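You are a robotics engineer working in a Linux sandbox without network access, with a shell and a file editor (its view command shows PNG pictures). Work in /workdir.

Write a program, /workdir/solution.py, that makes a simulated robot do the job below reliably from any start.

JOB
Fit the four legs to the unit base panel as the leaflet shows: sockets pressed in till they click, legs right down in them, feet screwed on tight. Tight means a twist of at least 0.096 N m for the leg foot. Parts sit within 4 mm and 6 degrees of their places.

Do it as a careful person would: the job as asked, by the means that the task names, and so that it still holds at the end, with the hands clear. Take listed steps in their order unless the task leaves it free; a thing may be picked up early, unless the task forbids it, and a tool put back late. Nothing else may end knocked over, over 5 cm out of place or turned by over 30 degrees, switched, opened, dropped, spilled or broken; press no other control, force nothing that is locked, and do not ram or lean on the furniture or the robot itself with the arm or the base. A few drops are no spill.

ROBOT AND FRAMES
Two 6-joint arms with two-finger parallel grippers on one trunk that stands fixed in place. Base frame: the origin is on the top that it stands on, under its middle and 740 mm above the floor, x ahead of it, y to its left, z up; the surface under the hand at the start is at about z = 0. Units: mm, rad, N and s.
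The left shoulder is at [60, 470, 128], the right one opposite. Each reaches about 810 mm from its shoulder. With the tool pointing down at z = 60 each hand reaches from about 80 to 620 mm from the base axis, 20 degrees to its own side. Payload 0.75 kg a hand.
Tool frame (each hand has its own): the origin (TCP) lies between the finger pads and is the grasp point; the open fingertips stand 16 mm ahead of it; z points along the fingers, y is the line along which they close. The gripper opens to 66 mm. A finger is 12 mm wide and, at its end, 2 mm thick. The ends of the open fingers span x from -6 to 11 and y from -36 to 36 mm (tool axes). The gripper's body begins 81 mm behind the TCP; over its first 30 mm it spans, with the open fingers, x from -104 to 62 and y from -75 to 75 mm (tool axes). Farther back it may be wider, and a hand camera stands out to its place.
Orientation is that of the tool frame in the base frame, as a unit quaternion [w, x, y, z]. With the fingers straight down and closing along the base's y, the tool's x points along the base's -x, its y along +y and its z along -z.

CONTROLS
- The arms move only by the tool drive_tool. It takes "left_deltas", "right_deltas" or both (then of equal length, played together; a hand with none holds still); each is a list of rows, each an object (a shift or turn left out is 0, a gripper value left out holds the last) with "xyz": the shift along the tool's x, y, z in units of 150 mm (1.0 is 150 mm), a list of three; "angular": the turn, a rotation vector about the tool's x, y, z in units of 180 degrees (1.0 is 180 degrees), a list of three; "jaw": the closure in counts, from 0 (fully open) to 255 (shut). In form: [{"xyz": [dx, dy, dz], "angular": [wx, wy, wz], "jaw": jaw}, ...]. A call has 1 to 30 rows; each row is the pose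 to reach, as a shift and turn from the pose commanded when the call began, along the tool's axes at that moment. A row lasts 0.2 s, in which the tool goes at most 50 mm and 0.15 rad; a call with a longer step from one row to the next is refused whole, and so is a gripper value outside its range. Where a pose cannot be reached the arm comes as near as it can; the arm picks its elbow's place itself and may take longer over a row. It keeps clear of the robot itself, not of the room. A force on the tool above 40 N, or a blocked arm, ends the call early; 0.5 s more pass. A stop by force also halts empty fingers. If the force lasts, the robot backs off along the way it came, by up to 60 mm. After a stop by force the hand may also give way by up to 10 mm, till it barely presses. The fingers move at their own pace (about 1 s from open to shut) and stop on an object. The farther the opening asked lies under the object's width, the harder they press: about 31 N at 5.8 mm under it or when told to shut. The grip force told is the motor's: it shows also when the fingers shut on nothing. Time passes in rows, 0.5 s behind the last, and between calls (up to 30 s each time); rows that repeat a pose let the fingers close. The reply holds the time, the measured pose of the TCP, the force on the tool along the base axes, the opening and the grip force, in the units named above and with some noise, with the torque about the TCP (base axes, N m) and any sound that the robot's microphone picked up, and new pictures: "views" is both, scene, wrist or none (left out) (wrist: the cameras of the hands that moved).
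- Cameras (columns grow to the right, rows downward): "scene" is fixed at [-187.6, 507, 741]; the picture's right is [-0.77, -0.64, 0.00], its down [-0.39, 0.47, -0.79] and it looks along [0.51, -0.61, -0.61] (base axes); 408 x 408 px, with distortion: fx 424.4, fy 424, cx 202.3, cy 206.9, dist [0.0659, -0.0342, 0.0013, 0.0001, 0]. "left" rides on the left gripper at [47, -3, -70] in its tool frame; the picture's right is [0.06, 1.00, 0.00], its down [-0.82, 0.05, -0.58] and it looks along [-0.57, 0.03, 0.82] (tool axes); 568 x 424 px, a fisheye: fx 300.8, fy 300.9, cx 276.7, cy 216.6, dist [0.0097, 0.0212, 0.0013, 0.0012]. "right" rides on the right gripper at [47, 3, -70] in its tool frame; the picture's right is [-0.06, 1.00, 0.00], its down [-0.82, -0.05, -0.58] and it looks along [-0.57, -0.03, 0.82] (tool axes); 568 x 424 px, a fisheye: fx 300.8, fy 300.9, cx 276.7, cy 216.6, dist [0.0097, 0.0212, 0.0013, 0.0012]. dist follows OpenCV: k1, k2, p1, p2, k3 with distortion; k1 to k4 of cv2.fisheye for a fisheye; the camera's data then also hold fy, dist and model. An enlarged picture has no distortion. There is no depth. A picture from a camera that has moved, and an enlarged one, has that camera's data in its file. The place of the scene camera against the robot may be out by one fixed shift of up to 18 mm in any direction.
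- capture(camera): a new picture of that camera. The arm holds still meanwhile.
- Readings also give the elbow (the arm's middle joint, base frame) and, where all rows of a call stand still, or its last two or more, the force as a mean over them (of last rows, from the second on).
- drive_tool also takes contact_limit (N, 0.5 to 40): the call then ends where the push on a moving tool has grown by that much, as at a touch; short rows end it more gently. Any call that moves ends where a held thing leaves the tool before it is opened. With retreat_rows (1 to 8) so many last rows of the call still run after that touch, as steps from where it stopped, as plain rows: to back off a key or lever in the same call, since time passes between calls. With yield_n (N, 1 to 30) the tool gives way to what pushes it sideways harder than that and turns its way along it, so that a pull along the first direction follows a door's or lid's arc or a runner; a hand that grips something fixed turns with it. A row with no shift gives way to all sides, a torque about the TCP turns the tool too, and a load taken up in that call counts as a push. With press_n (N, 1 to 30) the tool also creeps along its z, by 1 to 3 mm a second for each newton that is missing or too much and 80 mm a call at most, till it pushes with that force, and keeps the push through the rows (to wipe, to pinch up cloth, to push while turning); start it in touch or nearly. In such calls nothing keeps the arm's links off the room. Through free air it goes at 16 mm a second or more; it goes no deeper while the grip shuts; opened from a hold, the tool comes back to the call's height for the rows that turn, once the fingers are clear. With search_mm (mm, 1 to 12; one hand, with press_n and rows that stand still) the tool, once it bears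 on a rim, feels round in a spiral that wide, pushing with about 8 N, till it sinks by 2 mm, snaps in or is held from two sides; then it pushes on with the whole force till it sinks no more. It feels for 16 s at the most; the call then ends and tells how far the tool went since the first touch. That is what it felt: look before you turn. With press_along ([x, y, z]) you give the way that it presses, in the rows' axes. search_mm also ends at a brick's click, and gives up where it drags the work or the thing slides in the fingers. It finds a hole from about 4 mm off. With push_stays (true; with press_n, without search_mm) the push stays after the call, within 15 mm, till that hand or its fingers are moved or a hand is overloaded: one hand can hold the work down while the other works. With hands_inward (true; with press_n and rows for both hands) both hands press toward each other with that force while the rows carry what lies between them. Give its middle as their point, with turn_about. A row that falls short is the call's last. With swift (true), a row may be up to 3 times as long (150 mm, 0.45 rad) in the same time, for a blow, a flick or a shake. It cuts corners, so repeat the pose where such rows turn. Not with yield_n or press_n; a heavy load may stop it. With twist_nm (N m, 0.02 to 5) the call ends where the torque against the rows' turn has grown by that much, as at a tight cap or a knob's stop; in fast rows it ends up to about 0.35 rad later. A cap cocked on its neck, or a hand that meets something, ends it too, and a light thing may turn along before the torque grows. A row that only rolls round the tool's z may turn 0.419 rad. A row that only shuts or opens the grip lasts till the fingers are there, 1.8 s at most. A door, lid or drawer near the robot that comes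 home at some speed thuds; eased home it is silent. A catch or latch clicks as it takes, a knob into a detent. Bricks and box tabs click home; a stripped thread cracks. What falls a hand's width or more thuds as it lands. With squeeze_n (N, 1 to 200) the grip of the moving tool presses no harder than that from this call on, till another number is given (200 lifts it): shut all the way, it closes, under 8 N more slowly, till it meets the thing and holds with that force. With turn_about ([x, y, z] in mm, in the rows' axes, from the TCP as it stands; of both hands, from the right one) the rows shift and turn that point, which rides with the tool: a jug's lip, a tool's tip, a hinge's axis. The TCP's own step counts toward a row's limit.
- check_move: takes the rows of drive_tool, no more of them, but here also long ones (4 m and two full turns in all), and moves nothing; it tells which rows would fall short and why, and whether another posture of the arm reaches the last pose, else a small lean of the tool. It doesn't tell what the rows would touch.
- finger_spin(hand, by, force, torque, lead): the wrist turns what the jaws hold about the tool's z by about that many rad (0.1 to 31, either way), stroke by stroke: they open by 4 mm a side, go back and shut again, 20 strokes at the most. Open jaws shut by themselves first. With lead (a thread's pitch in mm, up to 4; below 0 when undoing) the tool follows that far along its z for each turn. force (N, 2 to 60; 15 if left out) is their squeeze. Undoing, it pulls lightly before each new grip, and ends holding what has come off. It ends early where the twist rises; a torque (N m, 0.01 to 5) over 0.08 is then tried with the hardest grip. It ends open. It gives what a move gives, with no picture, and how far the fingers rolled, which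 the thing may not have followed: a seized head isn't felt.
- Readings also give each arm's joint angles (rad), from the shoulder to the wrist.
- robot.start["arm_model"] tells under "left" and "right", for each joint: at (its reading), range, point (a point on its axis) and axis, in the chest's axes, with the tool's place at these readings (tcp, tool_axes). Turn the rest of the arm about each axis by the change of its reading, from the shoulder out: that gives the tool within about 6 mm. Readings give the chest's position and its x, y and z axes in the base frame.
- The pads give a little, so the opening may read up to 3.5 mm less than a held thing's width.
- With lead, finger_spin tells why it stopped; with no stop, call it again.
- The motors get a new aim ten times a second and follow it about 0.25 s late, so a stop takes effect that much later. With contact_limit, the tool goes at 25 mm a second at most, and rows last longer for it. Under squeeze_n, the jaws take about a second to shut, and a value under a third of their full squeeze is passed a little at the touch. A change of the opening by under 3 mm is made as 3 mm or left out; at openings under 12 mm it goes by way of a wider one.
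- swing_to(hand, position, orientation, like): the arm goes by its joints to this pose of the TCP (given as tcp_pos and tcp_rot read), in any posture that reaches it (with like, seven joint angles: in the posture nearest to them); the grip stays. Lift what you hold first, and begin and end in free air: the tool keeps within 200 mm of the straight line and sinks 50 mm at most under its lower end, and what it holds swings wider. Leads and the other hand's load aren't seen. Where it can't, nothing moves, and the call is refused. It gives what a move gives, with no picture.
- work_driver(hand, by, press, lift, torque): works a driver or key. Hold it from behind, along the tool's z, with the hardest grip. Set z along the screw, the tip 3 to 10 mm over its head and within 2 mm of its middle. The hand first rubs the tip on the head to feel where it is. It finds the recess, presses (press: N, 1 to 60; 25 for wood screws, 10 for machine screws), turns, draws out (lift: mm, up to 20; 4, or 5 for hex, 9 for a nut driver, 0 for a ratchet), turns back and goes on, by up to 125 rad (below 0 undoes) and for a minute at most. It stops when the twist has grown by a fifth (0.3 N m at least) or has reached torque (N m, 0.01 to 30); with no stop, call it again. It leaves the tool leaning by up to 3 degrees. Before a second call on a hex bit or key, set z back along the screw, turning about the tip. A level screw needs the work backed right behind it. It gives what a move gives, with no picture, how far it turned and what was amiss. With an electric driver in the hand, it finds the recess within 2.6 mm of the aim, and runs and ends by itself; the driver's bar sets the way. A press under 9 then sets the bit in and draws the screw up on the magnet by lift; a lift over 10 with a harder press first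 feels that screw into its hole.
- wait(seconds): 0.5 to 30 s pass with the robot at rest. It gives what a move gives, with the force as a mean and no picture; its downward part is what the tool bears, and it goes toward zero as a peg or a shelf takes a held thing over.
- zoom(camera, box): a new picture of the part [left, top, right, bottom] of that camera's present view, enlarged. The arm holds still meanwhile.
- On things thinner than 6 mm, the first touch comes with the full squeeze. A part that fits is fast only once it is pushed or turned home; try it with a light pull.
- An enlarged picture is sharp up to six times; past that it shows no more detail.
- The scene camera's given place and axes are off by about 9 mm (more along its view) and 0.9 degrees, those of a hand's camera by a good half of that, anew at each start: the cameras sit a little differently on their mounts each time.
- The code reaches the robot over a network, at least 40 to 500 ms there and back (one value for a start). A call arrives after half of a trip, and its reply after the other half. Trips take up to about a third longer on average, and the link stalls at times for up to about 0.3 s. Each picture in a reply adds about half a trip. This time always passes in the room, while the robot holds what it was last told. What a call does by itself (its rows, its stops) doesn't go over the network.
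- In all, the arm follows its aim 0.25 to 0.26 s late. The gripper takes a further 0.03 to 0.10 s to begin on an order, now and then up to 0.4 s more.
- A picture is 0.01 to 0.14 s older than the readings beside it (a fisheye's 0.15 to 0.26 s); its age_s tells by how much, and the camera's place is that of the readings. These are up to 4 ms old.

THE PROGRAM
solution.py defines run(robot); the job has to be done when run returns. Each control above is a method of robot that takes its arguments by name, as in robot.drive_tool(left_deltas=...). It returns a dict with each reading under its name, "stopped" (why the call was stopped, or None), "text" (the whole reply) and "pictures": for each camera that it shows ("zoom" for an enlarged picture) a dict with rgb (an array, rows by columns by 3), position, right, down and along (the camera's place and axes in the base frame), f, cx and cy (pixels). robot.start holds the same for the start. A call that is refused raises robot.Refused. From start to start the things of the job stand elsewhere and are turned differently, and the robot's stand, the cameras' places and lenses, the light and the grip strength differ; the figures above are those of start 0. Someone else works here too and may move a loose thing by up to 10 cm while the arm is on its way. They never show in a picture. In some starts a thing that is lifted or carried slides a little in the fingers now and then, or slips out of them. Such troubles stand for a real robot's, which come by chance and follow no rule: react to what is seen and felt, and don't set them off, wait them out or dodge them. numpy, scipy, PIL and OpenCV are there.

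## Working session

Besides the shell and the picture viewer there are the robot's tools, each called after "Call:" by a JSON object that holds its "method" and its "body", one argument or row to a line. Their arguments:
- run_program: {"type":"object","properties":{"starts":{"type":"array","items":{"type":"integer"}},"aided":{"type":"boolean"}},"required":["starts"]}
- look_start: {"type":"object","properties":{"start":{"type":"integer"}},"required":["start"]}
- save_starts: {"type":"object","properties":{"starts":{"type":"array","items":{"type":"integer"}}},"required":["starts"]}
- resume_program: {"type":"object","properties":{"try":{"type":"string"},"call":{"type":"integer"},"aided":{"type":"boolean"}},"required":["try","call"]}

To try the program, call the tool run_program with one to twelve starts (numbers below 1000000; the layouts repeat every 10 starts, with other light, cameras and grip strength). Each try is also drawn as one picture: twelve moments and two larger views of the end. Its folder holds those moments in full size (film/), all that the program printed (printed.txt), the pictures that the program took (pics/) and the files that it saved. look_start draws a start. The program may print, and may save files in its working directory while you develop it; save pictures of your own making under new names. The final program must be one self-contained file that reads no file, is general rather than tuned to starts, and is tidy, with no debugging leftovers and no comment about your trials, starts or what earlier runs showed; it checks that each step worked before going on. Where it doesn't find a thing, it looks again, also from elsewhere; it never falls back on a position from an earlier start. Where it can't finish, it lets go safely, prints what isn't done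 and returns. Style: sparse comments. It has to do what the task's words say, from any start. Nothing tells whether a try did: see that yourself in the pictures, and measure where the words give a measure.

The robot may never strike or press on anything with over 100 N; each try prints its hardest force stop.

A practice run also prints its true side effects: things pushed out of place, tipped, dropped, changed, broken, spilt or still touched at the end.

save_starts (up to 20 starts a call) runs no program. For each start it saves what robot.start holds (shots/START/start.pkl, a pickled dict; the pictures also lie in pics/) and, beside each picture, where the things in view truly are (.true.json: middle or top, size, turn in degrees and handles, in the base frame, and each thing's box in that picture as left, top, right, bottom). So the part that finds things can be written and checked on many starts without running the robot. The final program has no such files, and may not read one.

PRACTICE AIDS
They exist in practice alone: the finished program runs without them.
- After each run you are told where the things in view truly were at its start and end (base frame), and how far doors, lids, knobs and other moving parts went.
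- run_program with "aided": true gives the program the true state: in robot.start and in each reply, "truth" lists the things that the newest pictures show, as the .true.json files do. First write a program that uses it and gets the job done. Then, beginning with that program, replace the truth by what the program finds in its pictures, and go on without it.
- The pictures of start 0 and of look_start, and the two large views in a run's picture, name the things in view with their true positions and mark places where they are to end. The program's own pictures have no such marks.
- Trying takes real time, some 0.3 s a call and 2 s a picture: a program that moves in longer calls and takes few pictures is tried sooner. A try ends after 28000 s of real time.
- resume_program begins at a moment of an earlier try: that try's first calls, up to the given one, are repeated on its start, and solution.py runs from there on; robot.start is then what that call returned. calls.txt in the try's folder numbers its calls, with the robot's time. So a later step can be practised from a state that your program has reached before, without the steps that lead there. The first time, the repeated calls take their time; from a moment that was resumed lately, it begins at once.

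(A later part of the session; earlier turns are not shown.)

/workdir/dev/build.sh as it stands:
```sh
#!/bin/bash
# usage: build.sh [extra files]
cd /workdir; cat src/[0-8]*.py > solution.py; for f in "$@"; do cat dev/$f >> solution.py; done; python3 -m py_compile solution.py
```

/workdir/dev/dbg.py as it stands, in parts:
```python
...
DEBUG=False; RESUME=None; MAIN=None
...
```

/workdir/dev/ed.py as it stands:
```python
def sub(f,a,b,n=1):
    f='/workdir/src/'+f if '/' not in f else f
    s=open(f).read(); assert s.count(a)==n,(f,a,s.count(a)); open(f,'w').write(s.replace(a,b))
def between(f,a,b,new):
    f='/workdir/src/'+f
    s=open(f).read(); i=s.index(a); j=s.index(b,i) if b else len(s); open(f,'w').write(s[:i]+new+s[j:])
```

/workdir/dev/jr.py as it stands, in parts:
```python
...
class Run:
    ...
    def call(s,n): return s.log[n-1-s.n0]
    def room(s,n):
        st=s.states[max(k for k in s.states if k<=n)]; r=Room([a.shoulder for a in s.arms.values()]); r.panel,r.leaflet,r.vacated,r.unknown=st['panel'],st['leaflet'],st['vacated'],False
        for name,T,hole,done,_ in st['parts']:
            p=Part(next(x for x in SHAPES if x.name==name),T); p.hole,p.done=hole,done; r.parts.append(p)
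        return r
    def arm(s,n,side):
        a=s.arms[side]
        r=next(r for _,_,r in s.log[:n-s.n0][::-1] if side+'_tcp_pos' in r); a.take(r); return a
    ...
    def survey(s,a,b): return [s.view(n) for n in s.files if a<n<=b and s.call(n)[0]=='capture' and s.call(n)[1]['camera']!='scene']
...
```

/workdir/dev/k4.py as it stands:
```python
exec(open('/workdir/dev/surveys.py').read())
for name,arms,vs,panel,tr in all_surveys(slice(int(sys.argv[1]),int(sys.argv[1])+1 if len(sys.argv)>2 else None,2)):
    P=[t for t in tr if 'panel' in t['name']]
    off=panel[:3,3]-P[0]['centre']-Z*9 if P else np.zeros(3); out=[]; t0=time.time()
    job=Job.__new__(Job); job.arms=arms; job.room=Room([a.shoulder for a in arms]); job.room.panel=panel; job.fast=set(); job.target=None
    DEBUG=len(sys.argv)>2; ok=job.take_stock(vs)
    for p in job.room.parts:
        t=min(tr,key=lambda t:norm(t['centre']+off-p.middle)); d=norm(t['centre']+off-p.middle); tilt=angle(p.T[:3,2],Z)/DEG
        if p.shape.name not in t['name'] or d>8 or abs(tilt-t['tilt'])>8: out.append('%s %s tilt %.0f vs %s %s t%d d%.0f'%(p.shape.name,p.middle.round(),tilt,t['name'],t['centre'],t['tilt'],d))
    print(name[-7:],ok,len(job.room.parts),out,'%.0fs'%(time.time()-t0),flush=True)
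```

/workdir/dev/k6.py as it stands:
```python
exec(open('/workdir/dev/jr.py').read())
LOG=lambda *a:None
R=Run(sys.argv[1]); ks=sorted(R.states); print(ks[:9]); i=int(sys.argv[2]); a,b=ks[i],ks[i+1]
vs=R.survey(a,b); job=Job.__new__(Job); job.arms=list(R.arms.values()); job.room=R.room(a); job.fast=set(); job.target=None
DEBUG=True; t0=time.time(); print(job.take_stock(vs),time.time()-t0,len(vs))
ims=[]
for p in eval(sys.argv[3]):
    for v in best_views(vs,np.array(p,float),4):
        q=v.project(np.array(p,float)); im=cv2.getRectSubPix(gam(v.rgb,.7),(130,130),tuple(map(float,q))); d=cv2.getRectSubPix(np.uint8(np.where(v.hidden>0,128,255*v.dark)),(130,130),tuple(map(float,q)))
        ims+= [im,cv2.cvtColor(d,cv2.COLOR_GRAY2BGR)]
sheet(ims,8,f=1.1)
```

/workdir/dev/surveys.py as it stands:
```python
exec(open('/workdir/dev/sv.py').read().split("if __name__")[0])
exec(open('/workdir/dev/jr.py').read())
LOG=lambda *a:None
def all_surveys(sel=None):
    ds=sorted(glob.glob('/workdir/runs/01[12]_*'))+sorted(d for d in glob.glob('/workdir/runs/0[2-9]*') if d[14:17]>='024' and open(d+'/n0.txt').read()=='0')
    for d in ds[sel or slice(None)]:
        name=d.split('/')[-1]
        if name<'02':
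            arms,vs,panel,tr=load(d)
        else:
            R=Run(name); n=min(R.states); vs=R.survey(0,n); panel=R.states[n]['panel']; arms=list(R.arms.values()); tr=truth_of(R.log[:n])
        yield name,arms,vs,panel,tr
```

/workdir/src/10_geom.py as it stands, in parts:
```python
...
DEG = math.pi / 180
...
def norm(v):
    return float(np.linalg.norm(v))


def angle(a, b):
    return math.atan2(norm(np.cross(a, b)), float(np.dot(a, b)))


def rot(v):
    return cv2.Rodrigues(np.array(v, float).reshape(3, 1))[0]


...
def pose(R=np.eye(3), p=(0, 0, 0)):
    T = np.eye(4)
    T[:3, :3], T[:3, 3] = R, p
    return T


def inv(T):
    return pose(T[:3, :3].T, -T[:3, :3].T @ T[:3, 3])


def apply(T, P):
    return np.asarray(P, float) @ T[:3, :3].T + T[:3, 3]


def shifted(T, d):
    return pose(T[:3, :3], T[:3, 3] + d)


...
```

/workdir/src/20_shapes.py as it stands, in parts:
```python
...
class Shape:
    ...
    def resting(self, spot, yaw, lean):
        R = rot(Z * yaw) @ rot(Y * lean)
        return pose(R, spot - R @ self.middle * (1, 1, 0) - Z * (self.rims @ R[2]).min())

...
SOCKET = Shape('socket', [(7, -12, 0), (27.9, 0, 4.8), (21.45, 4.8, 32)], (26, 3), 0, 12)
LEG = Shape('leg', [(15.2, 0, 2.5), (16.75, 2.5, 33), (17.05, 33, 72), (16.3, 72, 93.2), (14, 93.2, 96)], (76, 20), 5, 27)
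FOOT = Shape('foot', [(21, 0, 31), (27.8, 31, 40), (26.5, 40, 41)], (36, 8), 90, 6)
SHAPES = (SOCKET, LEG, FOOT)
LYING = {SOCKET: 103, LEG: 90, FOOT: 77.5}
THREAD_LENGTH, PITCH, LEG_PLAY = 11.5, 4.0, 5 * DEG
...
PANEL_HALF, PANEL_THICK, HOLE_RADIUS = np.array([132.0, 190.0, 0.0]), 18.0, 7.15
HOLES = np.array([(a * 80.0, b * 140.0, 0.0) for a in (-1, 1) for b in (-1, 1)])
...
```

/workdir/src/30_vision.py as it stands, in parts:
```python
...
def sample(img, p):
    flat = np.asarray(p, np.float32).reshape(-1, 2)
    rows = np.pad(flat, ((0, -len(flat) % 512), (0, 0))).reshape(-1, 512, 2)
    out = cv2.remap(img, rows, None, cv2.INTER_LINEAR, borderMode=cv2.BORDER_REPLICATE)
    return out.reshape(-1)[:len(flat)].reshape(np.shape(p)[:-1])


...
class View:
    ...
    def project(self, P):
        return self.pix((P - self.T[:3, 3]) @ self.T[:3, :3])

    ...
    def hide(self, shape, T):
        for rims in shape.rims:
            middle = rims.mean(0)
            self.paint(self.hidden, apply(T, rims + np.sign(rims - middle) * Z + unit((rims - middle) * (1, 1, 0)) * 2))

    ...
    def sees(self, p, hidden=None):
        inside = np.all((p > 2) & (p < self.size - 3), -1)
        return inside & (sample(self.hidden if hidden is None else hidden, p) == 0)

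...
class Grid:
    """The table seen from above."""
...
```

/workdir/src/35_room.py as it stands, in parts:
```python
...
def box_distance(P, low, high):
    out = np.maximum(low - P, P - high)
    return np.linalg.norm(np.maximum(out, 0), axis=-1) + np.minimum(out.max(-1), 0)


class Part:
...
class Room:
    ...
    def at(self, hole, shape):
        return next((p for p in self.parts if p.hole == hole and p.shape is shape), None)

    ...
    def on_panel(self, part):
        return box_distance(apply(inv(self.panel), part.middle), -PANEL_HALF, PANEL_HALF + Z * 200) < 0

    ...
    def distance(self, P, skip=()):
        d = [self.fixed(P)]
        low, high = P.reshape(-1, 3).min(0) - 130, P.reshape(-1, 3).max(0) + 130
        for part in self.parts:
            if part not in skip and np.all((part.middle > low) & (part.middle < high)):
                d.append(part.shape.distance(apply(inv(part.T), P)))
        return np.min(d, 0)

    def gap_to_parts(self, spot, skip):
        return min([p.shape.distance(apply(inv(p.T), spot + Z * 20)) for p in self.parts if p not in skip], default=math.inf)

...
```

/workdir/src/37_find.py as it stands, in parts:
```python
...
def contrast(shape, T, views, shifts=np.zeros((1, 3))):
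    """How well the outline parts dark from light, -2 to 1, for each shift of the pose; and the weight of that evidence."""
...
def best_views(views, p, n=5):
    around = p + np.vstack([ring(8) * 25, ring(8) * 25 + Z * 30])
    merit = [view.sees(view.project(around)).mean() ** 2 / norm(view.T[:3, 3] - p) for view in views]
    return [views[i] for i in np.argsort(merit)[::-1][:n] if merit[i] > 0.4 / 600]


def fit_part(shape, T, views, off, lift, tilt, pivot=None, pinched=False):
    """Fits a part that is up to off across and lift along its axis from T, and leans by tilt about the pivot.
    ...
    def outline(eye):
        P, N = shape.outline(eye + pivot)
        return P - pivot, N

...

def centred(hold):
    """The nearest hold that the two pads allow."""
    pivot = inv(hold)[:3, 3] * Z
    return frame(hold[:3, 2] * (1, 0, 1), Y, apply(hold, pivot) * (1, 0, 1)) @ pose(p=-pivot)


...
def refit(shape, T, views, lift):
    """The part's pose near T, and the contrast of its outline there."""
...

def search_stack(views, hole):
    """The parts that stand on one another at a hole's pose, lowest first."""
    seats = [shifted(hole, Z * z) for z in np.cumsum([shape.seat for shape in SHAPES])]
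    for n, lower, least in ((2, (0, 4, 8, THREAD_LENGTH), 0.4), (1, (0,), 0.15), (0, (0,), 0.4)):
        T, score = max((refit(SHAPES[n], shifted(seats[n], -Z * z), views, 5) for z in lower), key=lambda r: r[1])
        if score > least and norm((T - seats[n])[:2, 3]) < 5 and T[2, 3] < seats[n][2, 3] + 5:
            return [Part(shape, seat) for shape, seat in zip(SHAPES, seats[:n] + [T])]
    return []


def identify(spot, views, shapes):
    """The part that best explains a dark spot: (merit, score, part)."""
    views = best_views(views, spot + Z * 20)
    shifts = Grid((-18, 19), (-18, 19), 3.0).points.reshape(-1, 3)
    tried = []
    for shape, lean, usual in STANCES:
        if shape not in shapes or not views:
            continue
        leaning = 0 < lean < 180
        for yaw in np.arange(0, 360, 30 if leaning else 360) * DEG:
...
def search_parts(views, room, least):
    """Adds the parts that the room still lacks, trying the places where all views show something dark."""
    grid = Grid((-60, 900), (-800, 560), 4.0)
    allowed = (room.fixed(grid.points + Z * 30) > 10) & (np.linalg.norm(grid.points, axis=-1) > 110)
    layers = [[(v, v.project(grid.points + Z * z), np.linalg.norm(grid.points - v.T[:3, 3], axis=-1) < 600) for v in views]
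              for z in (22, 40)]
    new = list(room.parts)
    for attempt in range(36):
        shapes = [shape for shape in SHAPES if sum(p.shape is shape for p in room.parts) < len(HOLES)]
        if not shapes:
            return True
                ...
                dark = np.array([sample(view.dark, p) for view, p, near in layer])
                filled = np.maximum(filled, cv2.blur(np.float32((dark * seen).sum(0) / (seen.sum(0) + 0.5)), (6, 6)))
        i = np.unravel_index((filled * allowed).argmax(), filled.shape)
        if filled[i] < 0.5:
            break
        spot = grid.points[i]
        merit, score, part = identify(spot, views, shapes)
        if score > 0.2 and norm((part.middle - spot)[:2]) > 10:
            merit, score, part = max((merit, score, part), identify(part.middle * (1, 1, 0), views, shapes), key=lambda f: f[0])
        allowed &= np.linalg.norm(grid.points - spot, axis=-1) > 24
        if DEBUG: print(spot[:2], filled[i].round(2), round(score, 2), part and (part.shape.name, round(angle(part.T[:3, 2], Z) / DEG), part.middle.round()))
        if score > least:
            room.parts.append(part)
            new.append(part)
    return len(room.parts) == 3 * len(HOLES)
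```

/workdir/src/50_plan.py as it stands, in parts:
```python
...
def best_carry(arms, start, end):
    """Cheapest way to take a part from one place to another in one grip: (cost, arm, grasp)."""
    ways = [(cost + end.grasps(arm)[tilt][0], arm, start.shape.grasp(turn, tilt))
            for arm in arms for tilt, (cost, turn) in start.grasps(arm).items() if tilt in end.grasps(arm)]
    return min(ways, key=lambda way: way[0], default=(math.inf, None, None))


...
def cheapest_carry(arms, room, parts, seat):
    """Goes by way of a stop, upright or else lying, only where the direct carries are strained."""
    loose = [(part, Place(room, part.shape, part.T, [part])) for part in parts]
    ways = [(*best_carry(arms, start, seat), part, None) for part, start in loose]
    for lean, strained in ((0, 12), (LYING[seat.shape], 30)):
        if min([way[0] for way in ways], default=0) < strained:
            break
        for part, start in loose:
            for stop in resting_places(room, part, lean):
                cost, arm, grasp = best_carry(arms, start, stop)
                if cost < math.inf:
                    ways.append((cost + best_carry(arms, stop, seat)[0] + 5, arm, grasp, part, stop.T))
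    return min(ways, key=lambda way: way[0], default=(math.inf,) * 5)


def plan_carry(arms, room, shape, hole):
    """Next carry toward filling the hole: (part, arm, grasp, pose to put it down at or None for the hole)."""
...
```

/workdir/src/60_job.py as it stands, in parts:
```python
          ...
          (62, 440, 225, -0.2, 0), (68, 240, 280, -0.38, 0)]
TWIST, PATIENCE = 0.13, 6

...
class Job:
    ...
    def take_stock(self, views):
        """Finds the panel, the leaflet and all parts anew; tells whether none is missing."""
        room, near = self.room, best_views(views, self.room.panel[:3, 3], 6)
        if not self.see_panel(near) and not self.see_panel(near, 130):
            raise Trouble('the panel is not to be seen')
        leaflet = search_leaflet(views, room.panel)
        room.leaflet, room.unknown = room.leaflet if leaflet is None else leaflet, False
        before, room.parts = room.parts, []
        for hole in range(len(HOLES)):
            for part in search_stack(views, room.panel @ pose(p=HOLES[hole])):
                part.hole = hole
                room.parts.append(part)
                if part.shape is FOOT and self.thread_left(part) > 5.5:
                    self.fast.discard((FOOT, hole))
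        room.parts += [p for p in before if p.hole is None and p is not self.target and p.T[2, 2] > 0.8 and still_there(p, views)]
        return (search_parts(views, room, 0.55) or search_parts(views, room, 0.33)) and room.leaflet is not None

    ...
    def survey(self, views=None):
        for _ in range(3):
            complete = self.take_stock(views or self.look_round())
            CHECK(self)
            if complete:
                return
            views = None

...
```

View /workdir/v/z.png

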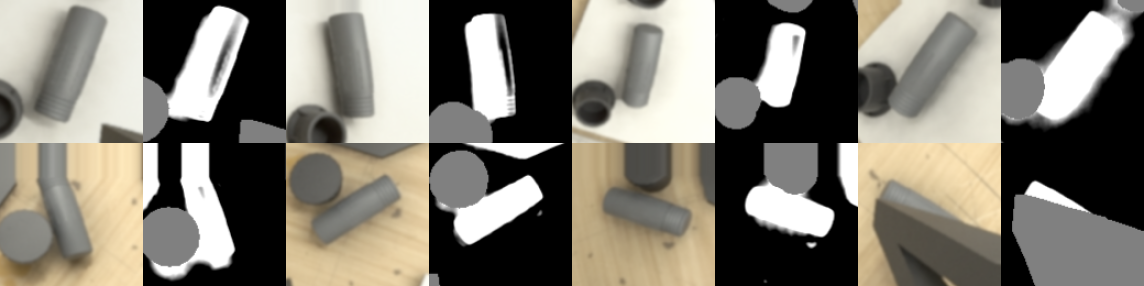

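```bash
cd /workdir; python3 - <<'E'
exec(open('/workdir/dev/ed.py').read())
F='37_find.py'
between(F,"def contrast(","def best_views",'''def contrast(shape, T, views, shifts=np.zeros((1, 3))):
    """How well the outline parts dark from light, -1 to 1, for each view and shift; and how much of it is in sight."""
    total, weight = np.zeros((2, len(views), len(shifts)))
    for k, view in enumerate(views):
        eye, middle = view.T[:3, 3], apply(T, shape.middle)
        P, N = shape.outline(apply(inv(T), eye))
        moved = (view.project(middle + shifts) - view.project(middle))[:, None]
        margin = 1 + norm(middle - eye) / 220
        inner, outer = (view.project(apply(T, P[::3] + side * margin * N[::3])) + moved for side in (-1, 1))
        seen = view.sees(inner) & view.sees(outer)
        rise = np.clip((sample(view.red, outer) / (sample(view.red, inner) + 5) - 1.1) / 0.4, 0, 1)
        total[k], weight[k] = np.mean((sample(view.dark, inner) * (1 + rise) - 1) * seen, 1), seen.mean(1)
    return total, weight


def best_shift(shape, T, views, shifts):
    total, weight = contrast(shape, T, views, shifts)
    score = total.sum(0) / (weight.sum(0) + 0.1)
    return score.max(), shifted(T, shifts[score.argmax()])


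def likeness(shape, T, views):
    """The outline's contrast, allowing each view a small error of its own."""
    total, weight = contrast(shape, T, views, Grid((-3, 4), (-3, 4), 1.5).points.reshape(-1, 3))
    return total.max(1).sum() / max(weight.mean(1).sum() + 0.1, 0.8 * min(len(views), 2))


''')
between(F,"def refit(","def still_there",'''def refit(shape, T, views, lift):
    """The part's pose near T, and its likeness there."""
    views = best_views(views, apply(T, shape.middle))
    if not views:
        return T, -1
    T = fit_part(shape, best_shift(shape, T, views, Grid((-6, 7), (-6, 7), 2.0).points.reshape(-1, 3))[1], views, 5, lift, 0.02).T
    return T, likeness(shape, T, views)


''')
between(F,"def identify(","def search_parts",'''def identify(spot, views, shapes):
    """The part that best explains a dark spot: (merit, likeness, part)."""
    views, tried, found = best_views(views, spot + Z * 20), [], [(0, 0, None)]
    for shape, lean, usual in STANCES:
        if shape not in shapes or not views:
            continue
        leaning, long = 0 < lean < 180, shape is LEG and lean > 0
        shifts = Grid((-20 - 20 * long, 21 + 20 * long), (-20, 21), 4.0 if leaning else 2.5).points.reshape(-1, 3)
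        yaws = np.arange(0, 180, 10) if long else np.arange(0, 360, 24 if leaning else 360)
        guesses = [best_shift(shape, shape.resting(spot + Z * z, yaw * DEG, lean * DEG), views[:3], shifts @ rot(Z * yaw * DEG).T)
                   for yaw in yaws for z in {0, PANEL_THICK, 0 if lean else PANEL_THICK + shape.low}]
        tried += [(score, T, shape, usual, leaning) for score, T in sorted(guesses, key=lambda g: -g[0])[:2]]
    for _, T, shape, usual, leaning in sorted(tried, key=lambda t: -t[0])[:7]:
        T = fit_part(shape, T, views, 5, 4, 0.15 if leaning else 0.01).T
        score = likeness(shape, T, views)
        found.append((score + 0.1 * usual, score, Part(shape, T)))
    return max(found, key=lambda f: f[0])


''')
E
cat > dev/k7.py <<'E'
# identification at the true spots (+ offset), margins to other stances; and stack scores
exec(open('/workdir/dev/surveys.py').read())
ALL=list(STANCES); rng=np.random.default_rng(0)
def margins(vs,tr,off,kinds=('socket','foot','leg')):
    global STANCES
    out=[]
    for t in tr:
        k=t['name'].split()[-1]
        if k not in kinds: continue
        c=np.array(t['centre'])+off; spot=c*[1,1,0]+np.r_[rng.uniform(-10,10,2),0]; sc={}
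        for st in ALL:
            if st[1]==14: continue
            STANCES=[(st[0],st[1],False)]; m,s,p=identify(spot,vs,SHAPES); sc[st[0].name[0]+str(int(st[1]))]=(s,p)
        key=min((x for x in sc if x[0]==k[0]),key=lambda x:abs(int(x[1:])-t['tilt']) if k!='leg' else abs(int(x[1:])-min(t['tilt'],90)))
        true,p=sc.pop(key); w=max(sc,key=lambda x:sc[x][0])
        out.append('%s %.0f%s %s%+.0f'%(key,true*100,'!' if p is None or norm(p.middle-c)>8 else '',w,(sc[w][0]-true)*100))
    STANCES=ALL
    return out
if __name__=='__main__':
  for name,arms,vs,panel,tr in all_surveys(slice(int(sys.argv[1]),None,4)):
    P=[t for t in tr if 'panel' in t['name']]; t0=time.time()
    off=panel[:3,3]-P[0]['centre']-Z*9 if P else np.zeros(3)
    print(name[-7:],' | '.join(margins(vs,tr,off,('socket','foot'))),'%.0fs'%(time.time()-t0),flush=True)
E
(python3 dev/k7.py 1 > /tmp/a.txt &  python3 dev/k7.py 2 > /tmp/b.txt; wait); cat /tmp/a.txt /tmp/b.txt; python3 dev/k6.py 026 0 "[(409,-255,35)]" | grep -v None | cut -c1-100 | head -12
```

```text
_start3 s0 98 f180-9 | f0 84 s180-6 | s0 99 s29-1 | f0 20 s180+1 | s0 95 s29-18 | f0 90 s180-6 | s0 98 s29-15 | f0 98 s180-3 12s
start11 s29 93 s103-43 | f0 70 s180-6 | s29 91 s103-32 | f0 95 s180-4 | s29 95 s180-24 | f0 93 s180-2 | s0 98 f180-10 | f0 83 s180-3 12s
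start19 s29 89 s0-15 | f0 94 s180-7 | s29 90 s103-27 | f0 95 s180-9 | s0 98 f180-0 | f0 97 s180-1 | s0 100 s29-20 | f0 42 s180-9 12s
_start6 s0 94 s29-21 | f0 97 s180-1 | s29 89 s0-24 | f0 95 s180+0 | s0 97 f180-2 | f0 97 s180-5 | s29 89 s180-13 | f0 99 s180-4 12s
start27 s0 94 s29-10 | f0 97 s180-2 | s0 99 s29-9 | f0 92 s180-2 | s0 89 f180-1 | f0 87 s180-6 | s0 99 s180-0 | f0 92 s180-1 12s
_start6 s0 81 s29-13 | f0 97 s180-0 | s29 89 s103-25 | f0 94 s180-0 | s0 98 f180-2 | f0 97 s180-5 | s29 84 s0-9 | f0 97 s180-3 12s
start14 s29 82 s180-23 | f0 95 s180-3 | s0 98 s29-12 | f0 87 s180-2 | s0 98 s29-16 | f0 96 s180-4 | s29 91 s180-17 | f0 97 s180-1 12s
_start1 s29 93 s103-42 | f0 80 s180-12 | s29 93 s103-28 | f0 94 s180-3 | s29 94 s180-19 | f0 93 s180-2 | s0 96 s29-17 | f0 98 s180-7 12s
_start7 s0 96 s29-13 | f0 96 s180-1 | s0 99 s29-7 | f0 91 s180+1 | s0 93 f180+1 | f0 87 s180-4 | s0 98 s180-0 | f0 90 s180-1 12s
[374, 435, 497, 559, 560, 622, 684, 746, 747]
[ 424. -260.] 0.92 0.73 ('leg', 90, array([ 405., -259.,   34.]))
[ 232. -440.] 0.86 0.73 ('leg', 93, array([ 223., -436.,   15.]))
[ 396. -496.] 0.81 0.63 ('leg', 89, array([ 385., -503.,   15.]))
[ 392. -540.] 0.8 0.41 ('foot', 0, array([ 396., -541.,   18.]))
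[ 416. -544.] 0.8 0.41 ('foot', 0, array([ 396., -541.,   18.]))
[420. 556.] 0.76 0.17 ('leg', 0, array([404., 563.,  47.]))
[512. 556.] 0.73 0.08 ('leg', 89, array([516., 593.,  15.]))
[544. 556.] 0.72 -0.01 ('foot', 0, array([540., 573.,  21.]))
[ 408. -520.] 0.7 0.41 ('foot', 0, array([ 396., -541.,   18.]))
[392. 556.] 0.68 0.18 ('foot', 0, array([407., 574.,  40.]))
[484. 556.] 0.67 0.11 ('leg', 89, array([473., 594.,  14.]))Traceback (most recent call last):
  File "/workdir/dev/k6.py", line 11, in <module>
    sheet(ims,8,f=1.1)
    ~~~~~^^^^^^^^^^^^^
  File "<string>", line 12, in sheet
ValueError: max() iterable argument is empty
```

```bash
cd /workdir; python3 - <<'E'
exec(open('/workdir/dev/ed.py').read())
F='37_find.py'
between(F,"def likeness(","def best_views",'')
sub(F,"def centred(hold):",'''def likeness(shape, T, views):
    """How well the part's contrast and edges match the views, up to 1; each view may be a little off."""
    total = weight = 0
    for view in views:
        fit = fit_part(shape, T, [view], 2, 1, 0.01)
        dark, seen = contrast(shape, fit.T, [view])
        total, weight = total + (dark.sum() + fit.support * seen.sum()) / 2, weight + seen.sum()
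    return total / max(weight + 0.1, 0.8 * min(len(views), 2))


def centred(hold):''')
E
sed -i 's/^sheet(ims,8,f=1.1)/ims and sheet(ims,8,f=1.1)/' dev/k6.py
(python3 dev/k7.py 1 > /tmp/a.txt &  python3 dev/k7.py 2 > /tmp/b.txt; wait); cat /tmp/a.txt /tmp/b.txt; python3 dev/k6.py 026 0 "[]" | grep -v None | cut -c1-100 | head -9
```

```text
_start3 s0 97 f180-33 | f0 84 s180-21 | s0 98 s29-17 | f0 39 f77-19 | s0 91 s103-35 | f0 89 s180-27 | s0 97 s29-38 | f0 98 s180-24 18s
start11 s29 84 s103-43 | f0 71 s180-16 | s29 78 s103-37 | f0 95 s180-9 | s29 89 s0-35 | f0 92 s180-23 | s0 98 f180-23 | f0 82 s180-22 18s
start19 s29 83 s0-29 | f0 93 s180-18 | s29 85 s103-40 | f0 95 s180-33 | s0 97 f180-11 | f0 95 s180-26 | s0 97 s29-39 | f0 53 s180-21 18s
_start6 s0 80 s29-16 | f0 97 s180-29 | s29 82 s103-33 | f0 96 s180-6 | s0 92 f180-14 | f0 97 s180-27 | s29 85 s180-30 | f0 97 s180-29 17s
start27 s0 93 s29-30 | f0 96 s180-25 | s0 98 s29-24 | f0 93 s180-26 | s0 84 f180-10 | f0 87 s180-24 | s0 98 f180-11 | f0 92 s180-21 18s
_start6 s0 76 f180-17 | f0 97 s180-30 | s29 82 s103-31 | f0 94 s180-10 | s0 95 f180-15 | f0 97 s180-28 | s29 79 s0-24 | f0 97 s180-27 18s
start14 s29 79 s0-31 | f0 93 s180-24 | s0 98 s29-31 | f0 86 s180-17 | s0 97 s29-42 | f0 95 s180-27 | s29 85 s0-28 | f0 97 s180-27 18s
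_start1 s29 84 s103-40 | f0 78 s180-24 | s29 87 s103-38 | f0 92 s180-9 | s29 89 s0-36 | f0 91 s180-24 | s0 93 f180-26 | f0 96 s180-30 18s
_start7 s0 95 s29-33 | f0 94 s180-24 | s0 98 s29-26 | f0 83 s180-13 | s0 91 f180-15 | f0 87 s180-26 | s0 98 f180-11 | f0 82 s180-12 17s
[374, 435, 497, 559, 560, 622, 684, 746, 747]
[ 424. -260.] 0.92 0.78 ('leg', 90, array([ 405., -259.,   34.]))
[ 232. -440.] 0.86 0.78 ('leg', 93, array([ 223., -436.,   15.]))
[ 396. -496.] 0.81 0.61 ('leg', 89, array([ 385., -503.,   15.]))
[ 392. -540.] 0.8 0.35 ('foot', 0, array([ 396., -540.,   21.]))
[ 416. -544.] 0.8 0.41 ('foot', 0, array([ 396., -541.,   18.]))
[420. 556.] 0.76 0.19 ('leg', 0, array([404., 563.,  47.]))
[512. 556.] 0.73 0.11 ('leg', 89, array([516., 593.,  15.]))
[544. 556.] 0.72 0.01 ('foot', 0, array([540., 573.,  21.]))
```

```bash
cd /workdir; cat > dev/k8.py <<'E'
# all later surveys of a run against the truth told next
exec(open('/workdir/dev/jr.py').read())
LOG=lambda *a:None
def compare(job,tr):
    P=[t for t in tr if 'panel' in t['name']]; off=job.room.panel[:3,3]-P[0]['centre']-Z*9; out=[]; left=[t for t in tr if t['name'].split()[-1] in('socket','leg','foot')]
    for p in job.room.parts:
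        t=min(tr,key=lambda t:norm(t['centre']+off-p.middle)); d=norm(t['centre']+off-p.middle); tilt=angle(p.T[:3,2],Z)/DEG
        if p.shape.name not in t['name'] or d>8 or abs(tilt-t['tilt'])>8: out.append('%s%s t%.0f vs %s%s t%d d%.0f'%(p.shape.name,p.middle.round().astype(int),tilt,t['name'][-4:],t['centre'],t['tilt'],d))
        if t in left: left.remove(t)
    return out+['MISSED %s%s'%(t['name'][-4:],t['centre']) for t in left]
R=Run(sys.argv[1]); ks=sorted(R.states); pairs=[(a,b) for a,b in zip(ks,ks[1:]) if len([n for n in R.files if a<n<=b and R.call(n)[0]=='capture'])>=15]
for a,b in pairs[eval('slice(%s)'%sys.argv[2])]:
    tr=next((r['truth'] for n,kw,r in R.log[b-R.n0:] if n=='capture' and kw['camera']=='scene'),None)
    vs=R.survey(a,b); job=Job.__new__(Job); job.arms=list(R.arms.values()); job.room=R.room(a); job.fast=set(); job.target=None
    job.room.parts=[p for p in job.room.parts if p.hole is not None] if len(sys.argv)>3 else job.room.parts
    t0=time.time(); job.take_stock(vs); print(a,b,len(job.room.parts),compare(job,tr),'%.0fs'%(time.time()-t0),flush=True)
E
(python3 dev/k8.py 026 0,12,2 s > /tmp/a.txt &  python3 dev/k8.py 026 1,12,2 s > /tmp/b.txt; wait); cat /tmp/a.txt /tmp/b.txt | cut -c1-260
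```

```text
374 435 12 ['leg[-54 430  21] t90 vs cket[318.0, -8.0, 28.0] t0 d574'] 29s
497 559 11 [] 56s
622 684 12 ['leg[ -69 -436   36] t89 vs foot[212.0, -480.0, 21.0] t0 d281'] 34s
747 809 12 ['leg[-61 432  15] t91 vs cket[318.0, -8.0, 28.0] t0 d580'] 35s
871 933 12 ['leg[-48 425  33] t89 vs cket[318.0, -8.0, 28.0] t0 d566'] 43s
1064 1126 12 ['leg[ -60 -433   34] t97 vs foot[212.0, -480.0, 21.0] t0 d274'] 42s
435 497 11 [] 44s
560 622 12 ['leg[ 927 -101   35] t89 vs cket[478.0, -7.0, 28.0] t0 d462'] 51s
684 746 12 ['leg[-45 422  37] t87 vs cket[318.0, -8.0, 28.0] t0 d563'] 31s
809 871 12 ['leg[-41 425  32] t88 vs cket[318.0, -8.0, 28.0] t0 d562'] 18s
1003 1064 12 ['leg[364 544  35] t92 vs cket[318.0, -8.0, 28.0] t0 d556'] 40s
1126 1188 12 ['leg[ -50 -409   36] t87 vs foot[212.0, -480.0, 21.0] t0 d270'] 46s
```

```bash
cd /workdir; python3 - <<'E'
exec(open('/workdir/dev/ed.py').read())
sub('37_find.py',"Grid((-60, 900), (-800, 560), 4.0)","Grid((0, 860), (-800, 520), 4.0)")
sub('60_job.py',"search_parts(views, room, 0.55) or search_parts(views, room, 0.33)","search_parts(views, room, 0.6) or search_parts(views, room, 0.42)")
sub('60_job.py',"        for _ in range(3):\n            complete","        for _ in range(2):\n            complete")
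sub('60_job.py',"TWIST, PATIENCE = 0.13, 6","TWIST, PATIENCE = 0.13, 5")
E
cat > dev/k9.py <<'E'
# planner on random fallen parts
exec(open('/workdir/dev/jr.py').read())
LOG=lambda *a:None
R=Run('025_start24'); arms=list(R.arms.values()); S={'s':SOCKET,'l':LEG,'f':FOOT}[sys.argv[1]]; n={'s':269,'l':443,'f':1025}[sys.argv[1]]
rng=np.random.default_rng(int(sys.argv[2])); out=[]
for trial in range(int(sys.argv[3])):
    room=R.room(n); part=next(p for p in room.parts if p.shape is S and p.hole is None); hole=next(k for k in range(4) if not room.at(k,S))
    lean=rng.choice([LYING[S],LYING[S],180] if S is not LEG else [90])
    while True:
        spot=np.r_[rng.uniform(150,650),rng.uniform(-650,330 if S is SOCKET else 150),0]; part.T=S.resting(spot,rng.uniform(0,6.28),lean*DEG)
        if room.on_panel(Part(S,shifted(part.T,Z*18))): part.T=shifted(part.T,Z*18)
        if room.distance(apply(part.T,S.rims.reshape(-1,3))+Z*1,[part]).min()>0: break
    t0=time.time(); steps=[]; m=part.middle
    for k in range(5):
        try: p,arm,g,stop=plan_carry(arms,room,S,hole)
        except Trouble: steps.append('FAIL'); break
        steps.append(arm.side[0]+'%.0f'%(angle(g[:3,2],-Z)/DEG))
        if stop is None: break
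        part.T=stop
    if 'FAIL' in steps or len(steps)>3: print(m[:2].round(),lean,round(room.gap_to_parts(m*[1,1,0],[part])),steps,'%.0fs'%(time.time()-t0),flush=True)
    out.append((len(steps) if 'FAIL' not in steps else 0,round(time.time()-t0)))
print(sys.argv[1],out)
E
(timeout 500 python3 dev/k9.py l 0 30 > /tmp/a.txt &  timeout 500 python3 dev/k9.py f 0 24 > /tmp/b.txt; wait); cat /tmp/a.txt /tmp/b.txt | cut -c1-360
```

```text
[158.   1.] 90 128 ['FAIL'] 0s
[453. -66.] 90 31 ['FAIL'] 0s
[270.  51.] 90 49 ['FAIL'] 0s
[250. 104.] 90 104 ['FAIL'] 4s
[614. 124.] 90 166 ['FAIL'] 4s
[582. 135.] 90 153 ['FAIL'] 4s
[224. 128.] 90 138 ['FAIL'] 4s
l [(2, 16), (0, 0), (0, 0), (2, 16), (2, 16), (2, 15), (1, 3), (2, 15), (1, 3), (0, 0), (2, 16), (1, 3), (1, 3), (0, 4), (2, 16), (2, 2), (1, 3), (2, 14), (1, 3), (2, 16), (0, 4), (0, 4), (0, 4), (2, 2), (1, 3), (2, 18), (2, 17), (2, 16), (1, 3), (2, 3)]
[557.  80.] 77.5 97 ['FAIL'] 0s
[422.  98.] 180.0 101 ['FAIL'] 6s
[238.  41.] 180.0 70 ['FAIL'] 6s
[250. 104.] 180.0 109 ['FAIL'] 6s
[460. 146.] 77.5 136 ['FAIL'] 6s
[380. -44.] 77.5 40 ['FAIL'] 1s
[515.  92.] 77.5 87 ['FAIL'] 6s
[582. 135.] 180.0 156 ['FAIL'] 6s
f [(2, 19), (0, 0), (0, 6), (2, 24), (0, 6), (2, 19), (2, 12), (1, 0), (2, 18), (1, 6), (2, 19), (1, 0), (1, 0), (1, 5), (2, 19), (1, 1), (0, 6), (2, 19), (0, 6), (0, 1), (2, 12), (0, 6), (0, 6), (1, 5)]
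```

```bash
cd /workdir; python3 - <<'E'
exec(open('/workdir/dev/ed.py').read())
sub('50_plan.py',"""                    ways.append((cost + best_carry(arms, stop, seat)[0] + 5, arm, grasp, part, stop.T))
""","""                    onward = best_carry(arms, stop, seat)[0]
                    if lean and room.on_panel(Part(part.shape, stop.T)) and not room.on_panel(part):
                        onward = min(onward, 200)
                    ways.append((cost + onward + 5, arm, grasp, part, stop.T))
""")
E
(python3 dev/k4.py 0 > /tmp/a.txt &  python3 dev/k4.py 1 > /tmp/b.txt; wait); cat /tmp/a.txt /tmp/b.txt
cat > dev/k10.py <<'E'
# stack scores in later surveys
exec(open('/workdir/dev/jr.py').read())
LOG=lambda *a:None
for r in sys.argv[1:]:
  R=Run(r); ks=sorted(R.states)
  for b in ks:
    ns=[n for n in R.files if b-64<n<=b and R.call(n)[0]=='capture' and R.call(n)[1]['camera']!='scene']
    if len(ns)<17 or b-1 in ks or b<110: continue
    vs=[R.view(n) for n in ns]; room=R.room(b); out=[]
    for hole in range(4):
        H=room.panel@pose(p=HOLES[hole]); seats=[shifted(H,Z*z) for z in (0,5,95)]; sc=[]
        for n,lower in ((2,(0,4,8,11.5)),(1,(0,)),(0,(0,))):
            T,s=max((refit(SHAPES[n],shifted(seats[n],-Z*z),vs,5) for z in lower),key=lambda r:r[1]); sc.append('%.0f(%.0f)'%(s*100,T[2,3]-seats[n][2,3]))
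        out.append('%d: '%sum(p.hole==hole for p in room.parts)+' '.join(sc))
    print(r[-7:],b,' | '.join(out),flush=True)
E
python3 dev/k10.py 025_start20 024_start7 024_start1 024_start6 025_start24; python3 dev/k10.py 026 | sed -n '1p;5p;12p;15p'
```

```text
_start2 True 12 [] 23s
_start6 True 12 [] 31s
start10 True 12 [] 25s
start14 True 12 [] 27s
start18 True 12 ['socket [275. 226.  23.] tilt 0 vs leg socket [271.0, 225.0, 22.0] t0 d8'] 24s
_start1 True 12 [] 29s
_start3 True 12 [] 26s
_start7 True 12 [] 25s
start24 True 12 [] 29s
_start3 True 12 [] 20s
_start7 True 12 [] 27s
start11 True 12 [] 23s
start15 True 12 ['foot [ 729. -394.   39.] tilt 0 vs leg foot [750.0, -400.0, 21.0] t0 d32'] 32s
start19 True 12 [] 46s
_start2 True 12 [] 29s
_start6 True 12 [] 25s
start20 True 12 [] 27s
start27 True 12 [] 31s
start20 315 0: -41(-6) -34(-2) -43(-0) | 1: -32(-11) -2(-2) 97(1) | 1: -28(0) 2(0) 95(0) | 1: -20(0) -4(1) 97(-0)
start20 1315 3: 74(-8) 29(-0) 76(2) | 3: 81(-8) 25(0) 75(3) | 3: 90(-11) 22(-1) 67(-1) | 3: 77(-11) 27(0) 81(1)
start20 1429 3: 85(-10) 16(-1) 73(1) | 3: 91(-9) 26(-1) 76(2) | 3: 85(-11) 12(2) 72(1) | 3: 90(-10) 18(-2) 84(1)
_start7 536 2: -11(-1) 37(2) 77(-0) | 1: 7(-0) 54(0) 83(-0) | 2: -28(1) 54(1) 70(0) | 3: 87(-1) 30(-0) 79(-1)
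_start7 598 2: -19(-9) 50(0) 75(0) | 2: -15(-13) 49(1) 70(1) | 2: -21(-6) 51(1) 80(0) | 3: 82(-2) 32(-1) 80(-1)
_start7 660 2: -21(-7) 49(2) 71(2) | 2: -15(-12) 55(-1) 77(-1) | 2: -17(-12) 55(2) 79(-0) | 3: 82(1) 35(-1) 81(0)
_start7 735 2: -8(-12) 37(1) 68(0) | 2: 6(-13) 43(-0) 82(-0) | 2: -22(-11) 46(2) 78(0) | 3: 81(-1) 29(1) 79(-2)
_start7 861 2: -16(-13) 40(1) 72(1) | 1: -15(-8) 39(-2) 80(0) | 2: -23(-2) 52(2) 76(1) | 3: 83(-4) 29(-2) 80(-1)
_start7 923 2: -23(-6) 51(1) 77(1) | 1: -14(-12) 52(1) 75(1) | 2: -18(-8) 52(1) 76(-1) | 3: 91(-5) 27(-2) 80(-1)
_start7 985 2: 4(-7) 40(0) 66(1) | 2: -14(-11) 46(-0) 77(0) | 2: -20(-15) 56(0) 72(1) | 3: 80(-6) 26(-0) 79(0)
_start7 1060 2: -14(-10) 43(1) 72(1) | 2: -9(-13) 54(-1) 82(-1) | 2: -21(-2) 51(1) 68(2) | 3: 81(-6) 30(-1) 80(-1)
_start7 1152 2: -17(-7) 50(2) 78(1) | 2: -15(-7) 48(2) 78(-1) | 2: -22(-1) 55(1) 78(1) | 3: 88(-6) 29(-0) 79(-0)
_start7 1227 2: -16(-12) 52(1) 79(1) | 2: -14(-13) 54(-0) 78(-1) | 2: -18(-8) 46(2) 76(1) | 3: 89(-6) 32(2) 78(0)
_start1 1258 3: 88(-10) 33(-0) 73(0) | 3: 88(-12) 23(1) 74(1) | 3: 86(-12) 25(1) 70(-0) | 3: 75(-11) 29(-1) 75(2)
_start6 1230 3: 90(-13) 25(-2) 81(-0) | 3: 88(-11) 21(-0) 74(1) | 3: 84(-11) 22(-2) 69(1) | 3: 90(-10) 25(1) 79(2)
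start24 1240 3: 85(-13) 15(1) 73(-0) | 3: 89(-11) 21(-0) 76(-2) | 3: 88(-12) 16(2) 66(0) | 3: 90(-12) 25(-1) 76(-0)
026 435 1: -21(-3) 15(-2) 94(0) | 1: -20(-9) 2(0) 91(-1) | 1: -28(-10) 2(2) 91(-2) | 1: -36(-12) -9(-2) 97(0)
026 684 1: -19(-13) -2(-2) 97(-1) | 1: -34(-11) -9(2) 96(-0) | 1: -20(1) 15(-4) 86(-1) | 1: -35(-0) -8(-0) 89(-0)
026 1126 1: -36(-8) -2(-2) 94(-1) | 1: -29(-13) -10(1) 89(-1) | 1: -26(1) 23(-0) 92(-3) | 2: -15(-12) 52(-1) 79(-0)
026 1313 1: -38(-11) -4(1) 92(-1) | 1: -33(-10) -9(1) 93(-1) | 1: -25(-8) 32(0) 91(-2) | 2: -19(-12) 54(-0) 78(-0)
```

```bash
cd /workdir; python3 - <<'E'
exec(open('/workdir/dev/ed.py').read())
F='37_find.py'
between(F,"def search_stack(","def identify(",'''def search_stack(views, hole):
    """The parts that stand on one another at a hole's pose, lowest first."""
    seats = [shifted(hole, Z * z) for z in np.cumsum([shape.seat for shape in SHAPES])]

    def find(n, depths):
        T, score = max((refit(SHAPES[n], shifted(seats[n], -Z * z), views, 5) for z in depths), key=lambda r: r[1])
        if DEBUG: print('%d:%.0f(%.0f)' % (n, score * 100, T[2, 3] - seats[n][2, 3]), end=' ')
        near = norm((T - seats[n])[:2, 3]) < 6 + 3 * n and T[2, 3] < seats[n][2, 3] + 5
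        return [Part(shape, seat) for shape, seat in zip(SHAPES, seats[:n] + [T])] if near and score > 0.45 else []

    socket = find(0, [0])
    if not socket:
        return []
    for view in views:
        view.hide(SOCKET, socket[0].T)
    return find(2, [0, 4, 8, THREAD_LENGTH]) or find(1, [0]) or socket


''')
sub(F,"def identify(spot, views, shapes):","def identify(spot, views, shapes, room):")
sub(F,"identify(spot, views, shapes)\n","identify(spot, views, shapes, room)\n")
sub(F,"identify(part.middle * (1, 1, 0), views, shapes)","identify(part.middle * (1, 1, 0), views, shapes, room)")
sub(F,"""    for shape, lean, usual in STANCES:
        if shape not in shapes or not views:
            continue
""","""    beside = box_distance(apply(inv(room.panel), spot) * (1, 1, 0), -PANEL_HALF - 999 * Z, PANEL_HALF + 999 * Z)
    for shape, lean, usual in STANCES:
        if shape not in shapes or not views:
            continue
        # The sockets' stand is as thick as the panel and has holes for their pegs.
        heights = [PANEL_THICK] * int(beside < 25 or shape is SOCKET) + [0] * int(beside > -25)
        heights += [PANEL_THICK + SOCKET.low] * int(shape is SOCKET and not lean)
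""")
sub(F,"for z in {0, PANEL_THICK, 0 if lean else PANEL_THICK + shape.low}]","for z in heights]")
E
python3 - <<'E'
s=open('/workdir/dev/k10.py').read()
i=s.index("    for hole in range(4):")
s=s[:i]+'''    DEBUG=True; print(r[-7:],b,end=' ')
    for hole in range(4):
        print('| has %d: '%sum(p.hole==hole for p in room.parts),end=''); print('->',len(search_stack(vs,room.panel@pose(p=HOLES[hole]))),end=' ')
    print()
'''
open('/workdir/dev/k10.py','w').write(s)
E
python3 dev/k10.py 025_start20 024_start7 024_start1 024_start6 | sed -n '1,7p;14,15p'; python3 dev/k10.py 026 | sed -n '1p;5p;12p;15p'
```

```text
start20 315 | has 0: 0:-43(-0) -> 0 | has 1: 0:97(1) 2:-36(-10) 1:-38(-1) -> 1 | has 1: 0:95(0) 2:-31(-4) 1:-22(0) -> 1 | has 1: 0:97(-0) 2:-32(0) 1:-14(2) -> 1 
start20 1315 | has 3: 0:76(2) 2:48(-9) -> 3 | has 3: 0:75(3) 2:59(-8) -> 3 | has 3: 0:67(-1) 2:95(-11) -> 3 | has 3: 0:81(1) 2:81(-11) -> 3 
start20 1429 | has 3: 0:73(1) 2:81(-9) -> 3 | has 3: 0:76(2) 2:92(-9) -> 3 | has 3: 0:72(1) 2:84(-10) -> 3 | has 3: 0:84(1) 2:90(-10) -> 3 
_start7 536 | has 2: 0:77(-0) 2:-15(0) 1:51(-0) -> 2 | has 1: 0:83(-0) 2:-5(0) 1:59(1) -> 2 | has 2: 0:70(0) 2:-31(-2) 1:80(1) -> 2 | has 3: 0:79(-1) 2:88(-1) -> 3 
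_start7 598 | has 2: 0:75(0) 2:-26(-1) 1:60(0) -> 2 | has 2: 0:70(1) 2:-19(-8) 1:74(1) -> 2 | has 2: 0:80(0) 2:-29(-10) 1:53(1) -> 2 | has 3: 0:80(-1) 2:85(-2) -> 3 
_start7 660 | has 2: 0:71(2) 2:-30(-6) 1:77(2) -> 2 | has 2: 0:77(-1) 2:-22(-6) 1:93(-0) -> 2 | has 2: 0:79(-0) 2:-23(-5) 1:89(2) -> 2 | has 3: 0:81(0) 2:82(1) -> 3 
_start7 735 | has 2: 0:68(0) 2:-9(-8) 1:26(-1) -> 1 | has 2: 0:82(-0) 2:3(-12) 1:52(-0) -> 2 | has 2: 0:78(0) 2:-30(-0) 1:72(2) -> 2 | has 3: 0:79(-2) 2:87(-1) -> 3 
_start1 1258 | has 3: 0:73(0) 2:87(-10) -> 3 | has 3: 0:74(1) 2:90(-12) -> 3 | has 3: 0:70(-0) 2:93(-11) -> 3 | has 3: 0:75(2) 2:78(-12) -> 3 
_start6 1230 | has 3: 0:81(-0) 2:93(-12) -> 3 | has 3: 0:74(1) 2:89(-11) -> 3 | has 3: 0:69(1) 2:94(-11) -> 3 | has 3: 0:79(2) 2:91(-10) -> 3 
026 435 | has 1: 0:94(0) 2:-26(-3) 1:-7(-0) -> 1 | has 1: 0:91(-1) 2:-24(-8) 1:-17(0) -> 1 | has 1: 0:91(-2) 2:-35(-9) 1:-37(2) -> 1 | has 1: 0:97(0) 2:-36(-10) 1:-35(-1) -> 1 
026 684 | has 1: 0:97(-1) 2:-28(-4) 1:-28(1) -> 1 | has 1: 0:96(-0) 2:-40(-7) 1:-43(-1) -> 1 | has 1: 0:86(-1) 2:-29(-7) 1:-20(-1) -> 1 | has 1: 0:89(-0) 2:-35(-0) 1:-35(-2) -> 1 
026 1126 | has 1: 0:94(-1) 2:-46(-9) 1:-45(-1) -> 1 | has 1: 0:89(-1) 2:-35(-10) 1:-40(-1) -> 1 | has 1: 0:92(-3) 2:-40(-13) 1:-23(-0) -> 1 | has 2: 0:79(-0) 2:-15(-12) 1:58(-1) -> 2 
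026 1313 | has 1: 0:92(-1) 2:-41(-11) 1:-43(-1) -> 1 | has 1: 0:93(-1) 2:-37(-1) 1:-41(1) -> 1 | has 1: 0:91(-2) 2:-29(-5) 1:-12(-0) -> 1 | has 2: 0:78(-0) 2:-19(-13) 1:84(-0) -> 2 
```

```bash
cd /workdir; python3 - <<'E'
exec(open('/workdir/dev/ed.py').read())
sub('37_find.py',"if near and score > 0.45 else []","if near and score > 0.18 else []")
E
dev/build.sh dbg.py
```

```text
(no output)
```

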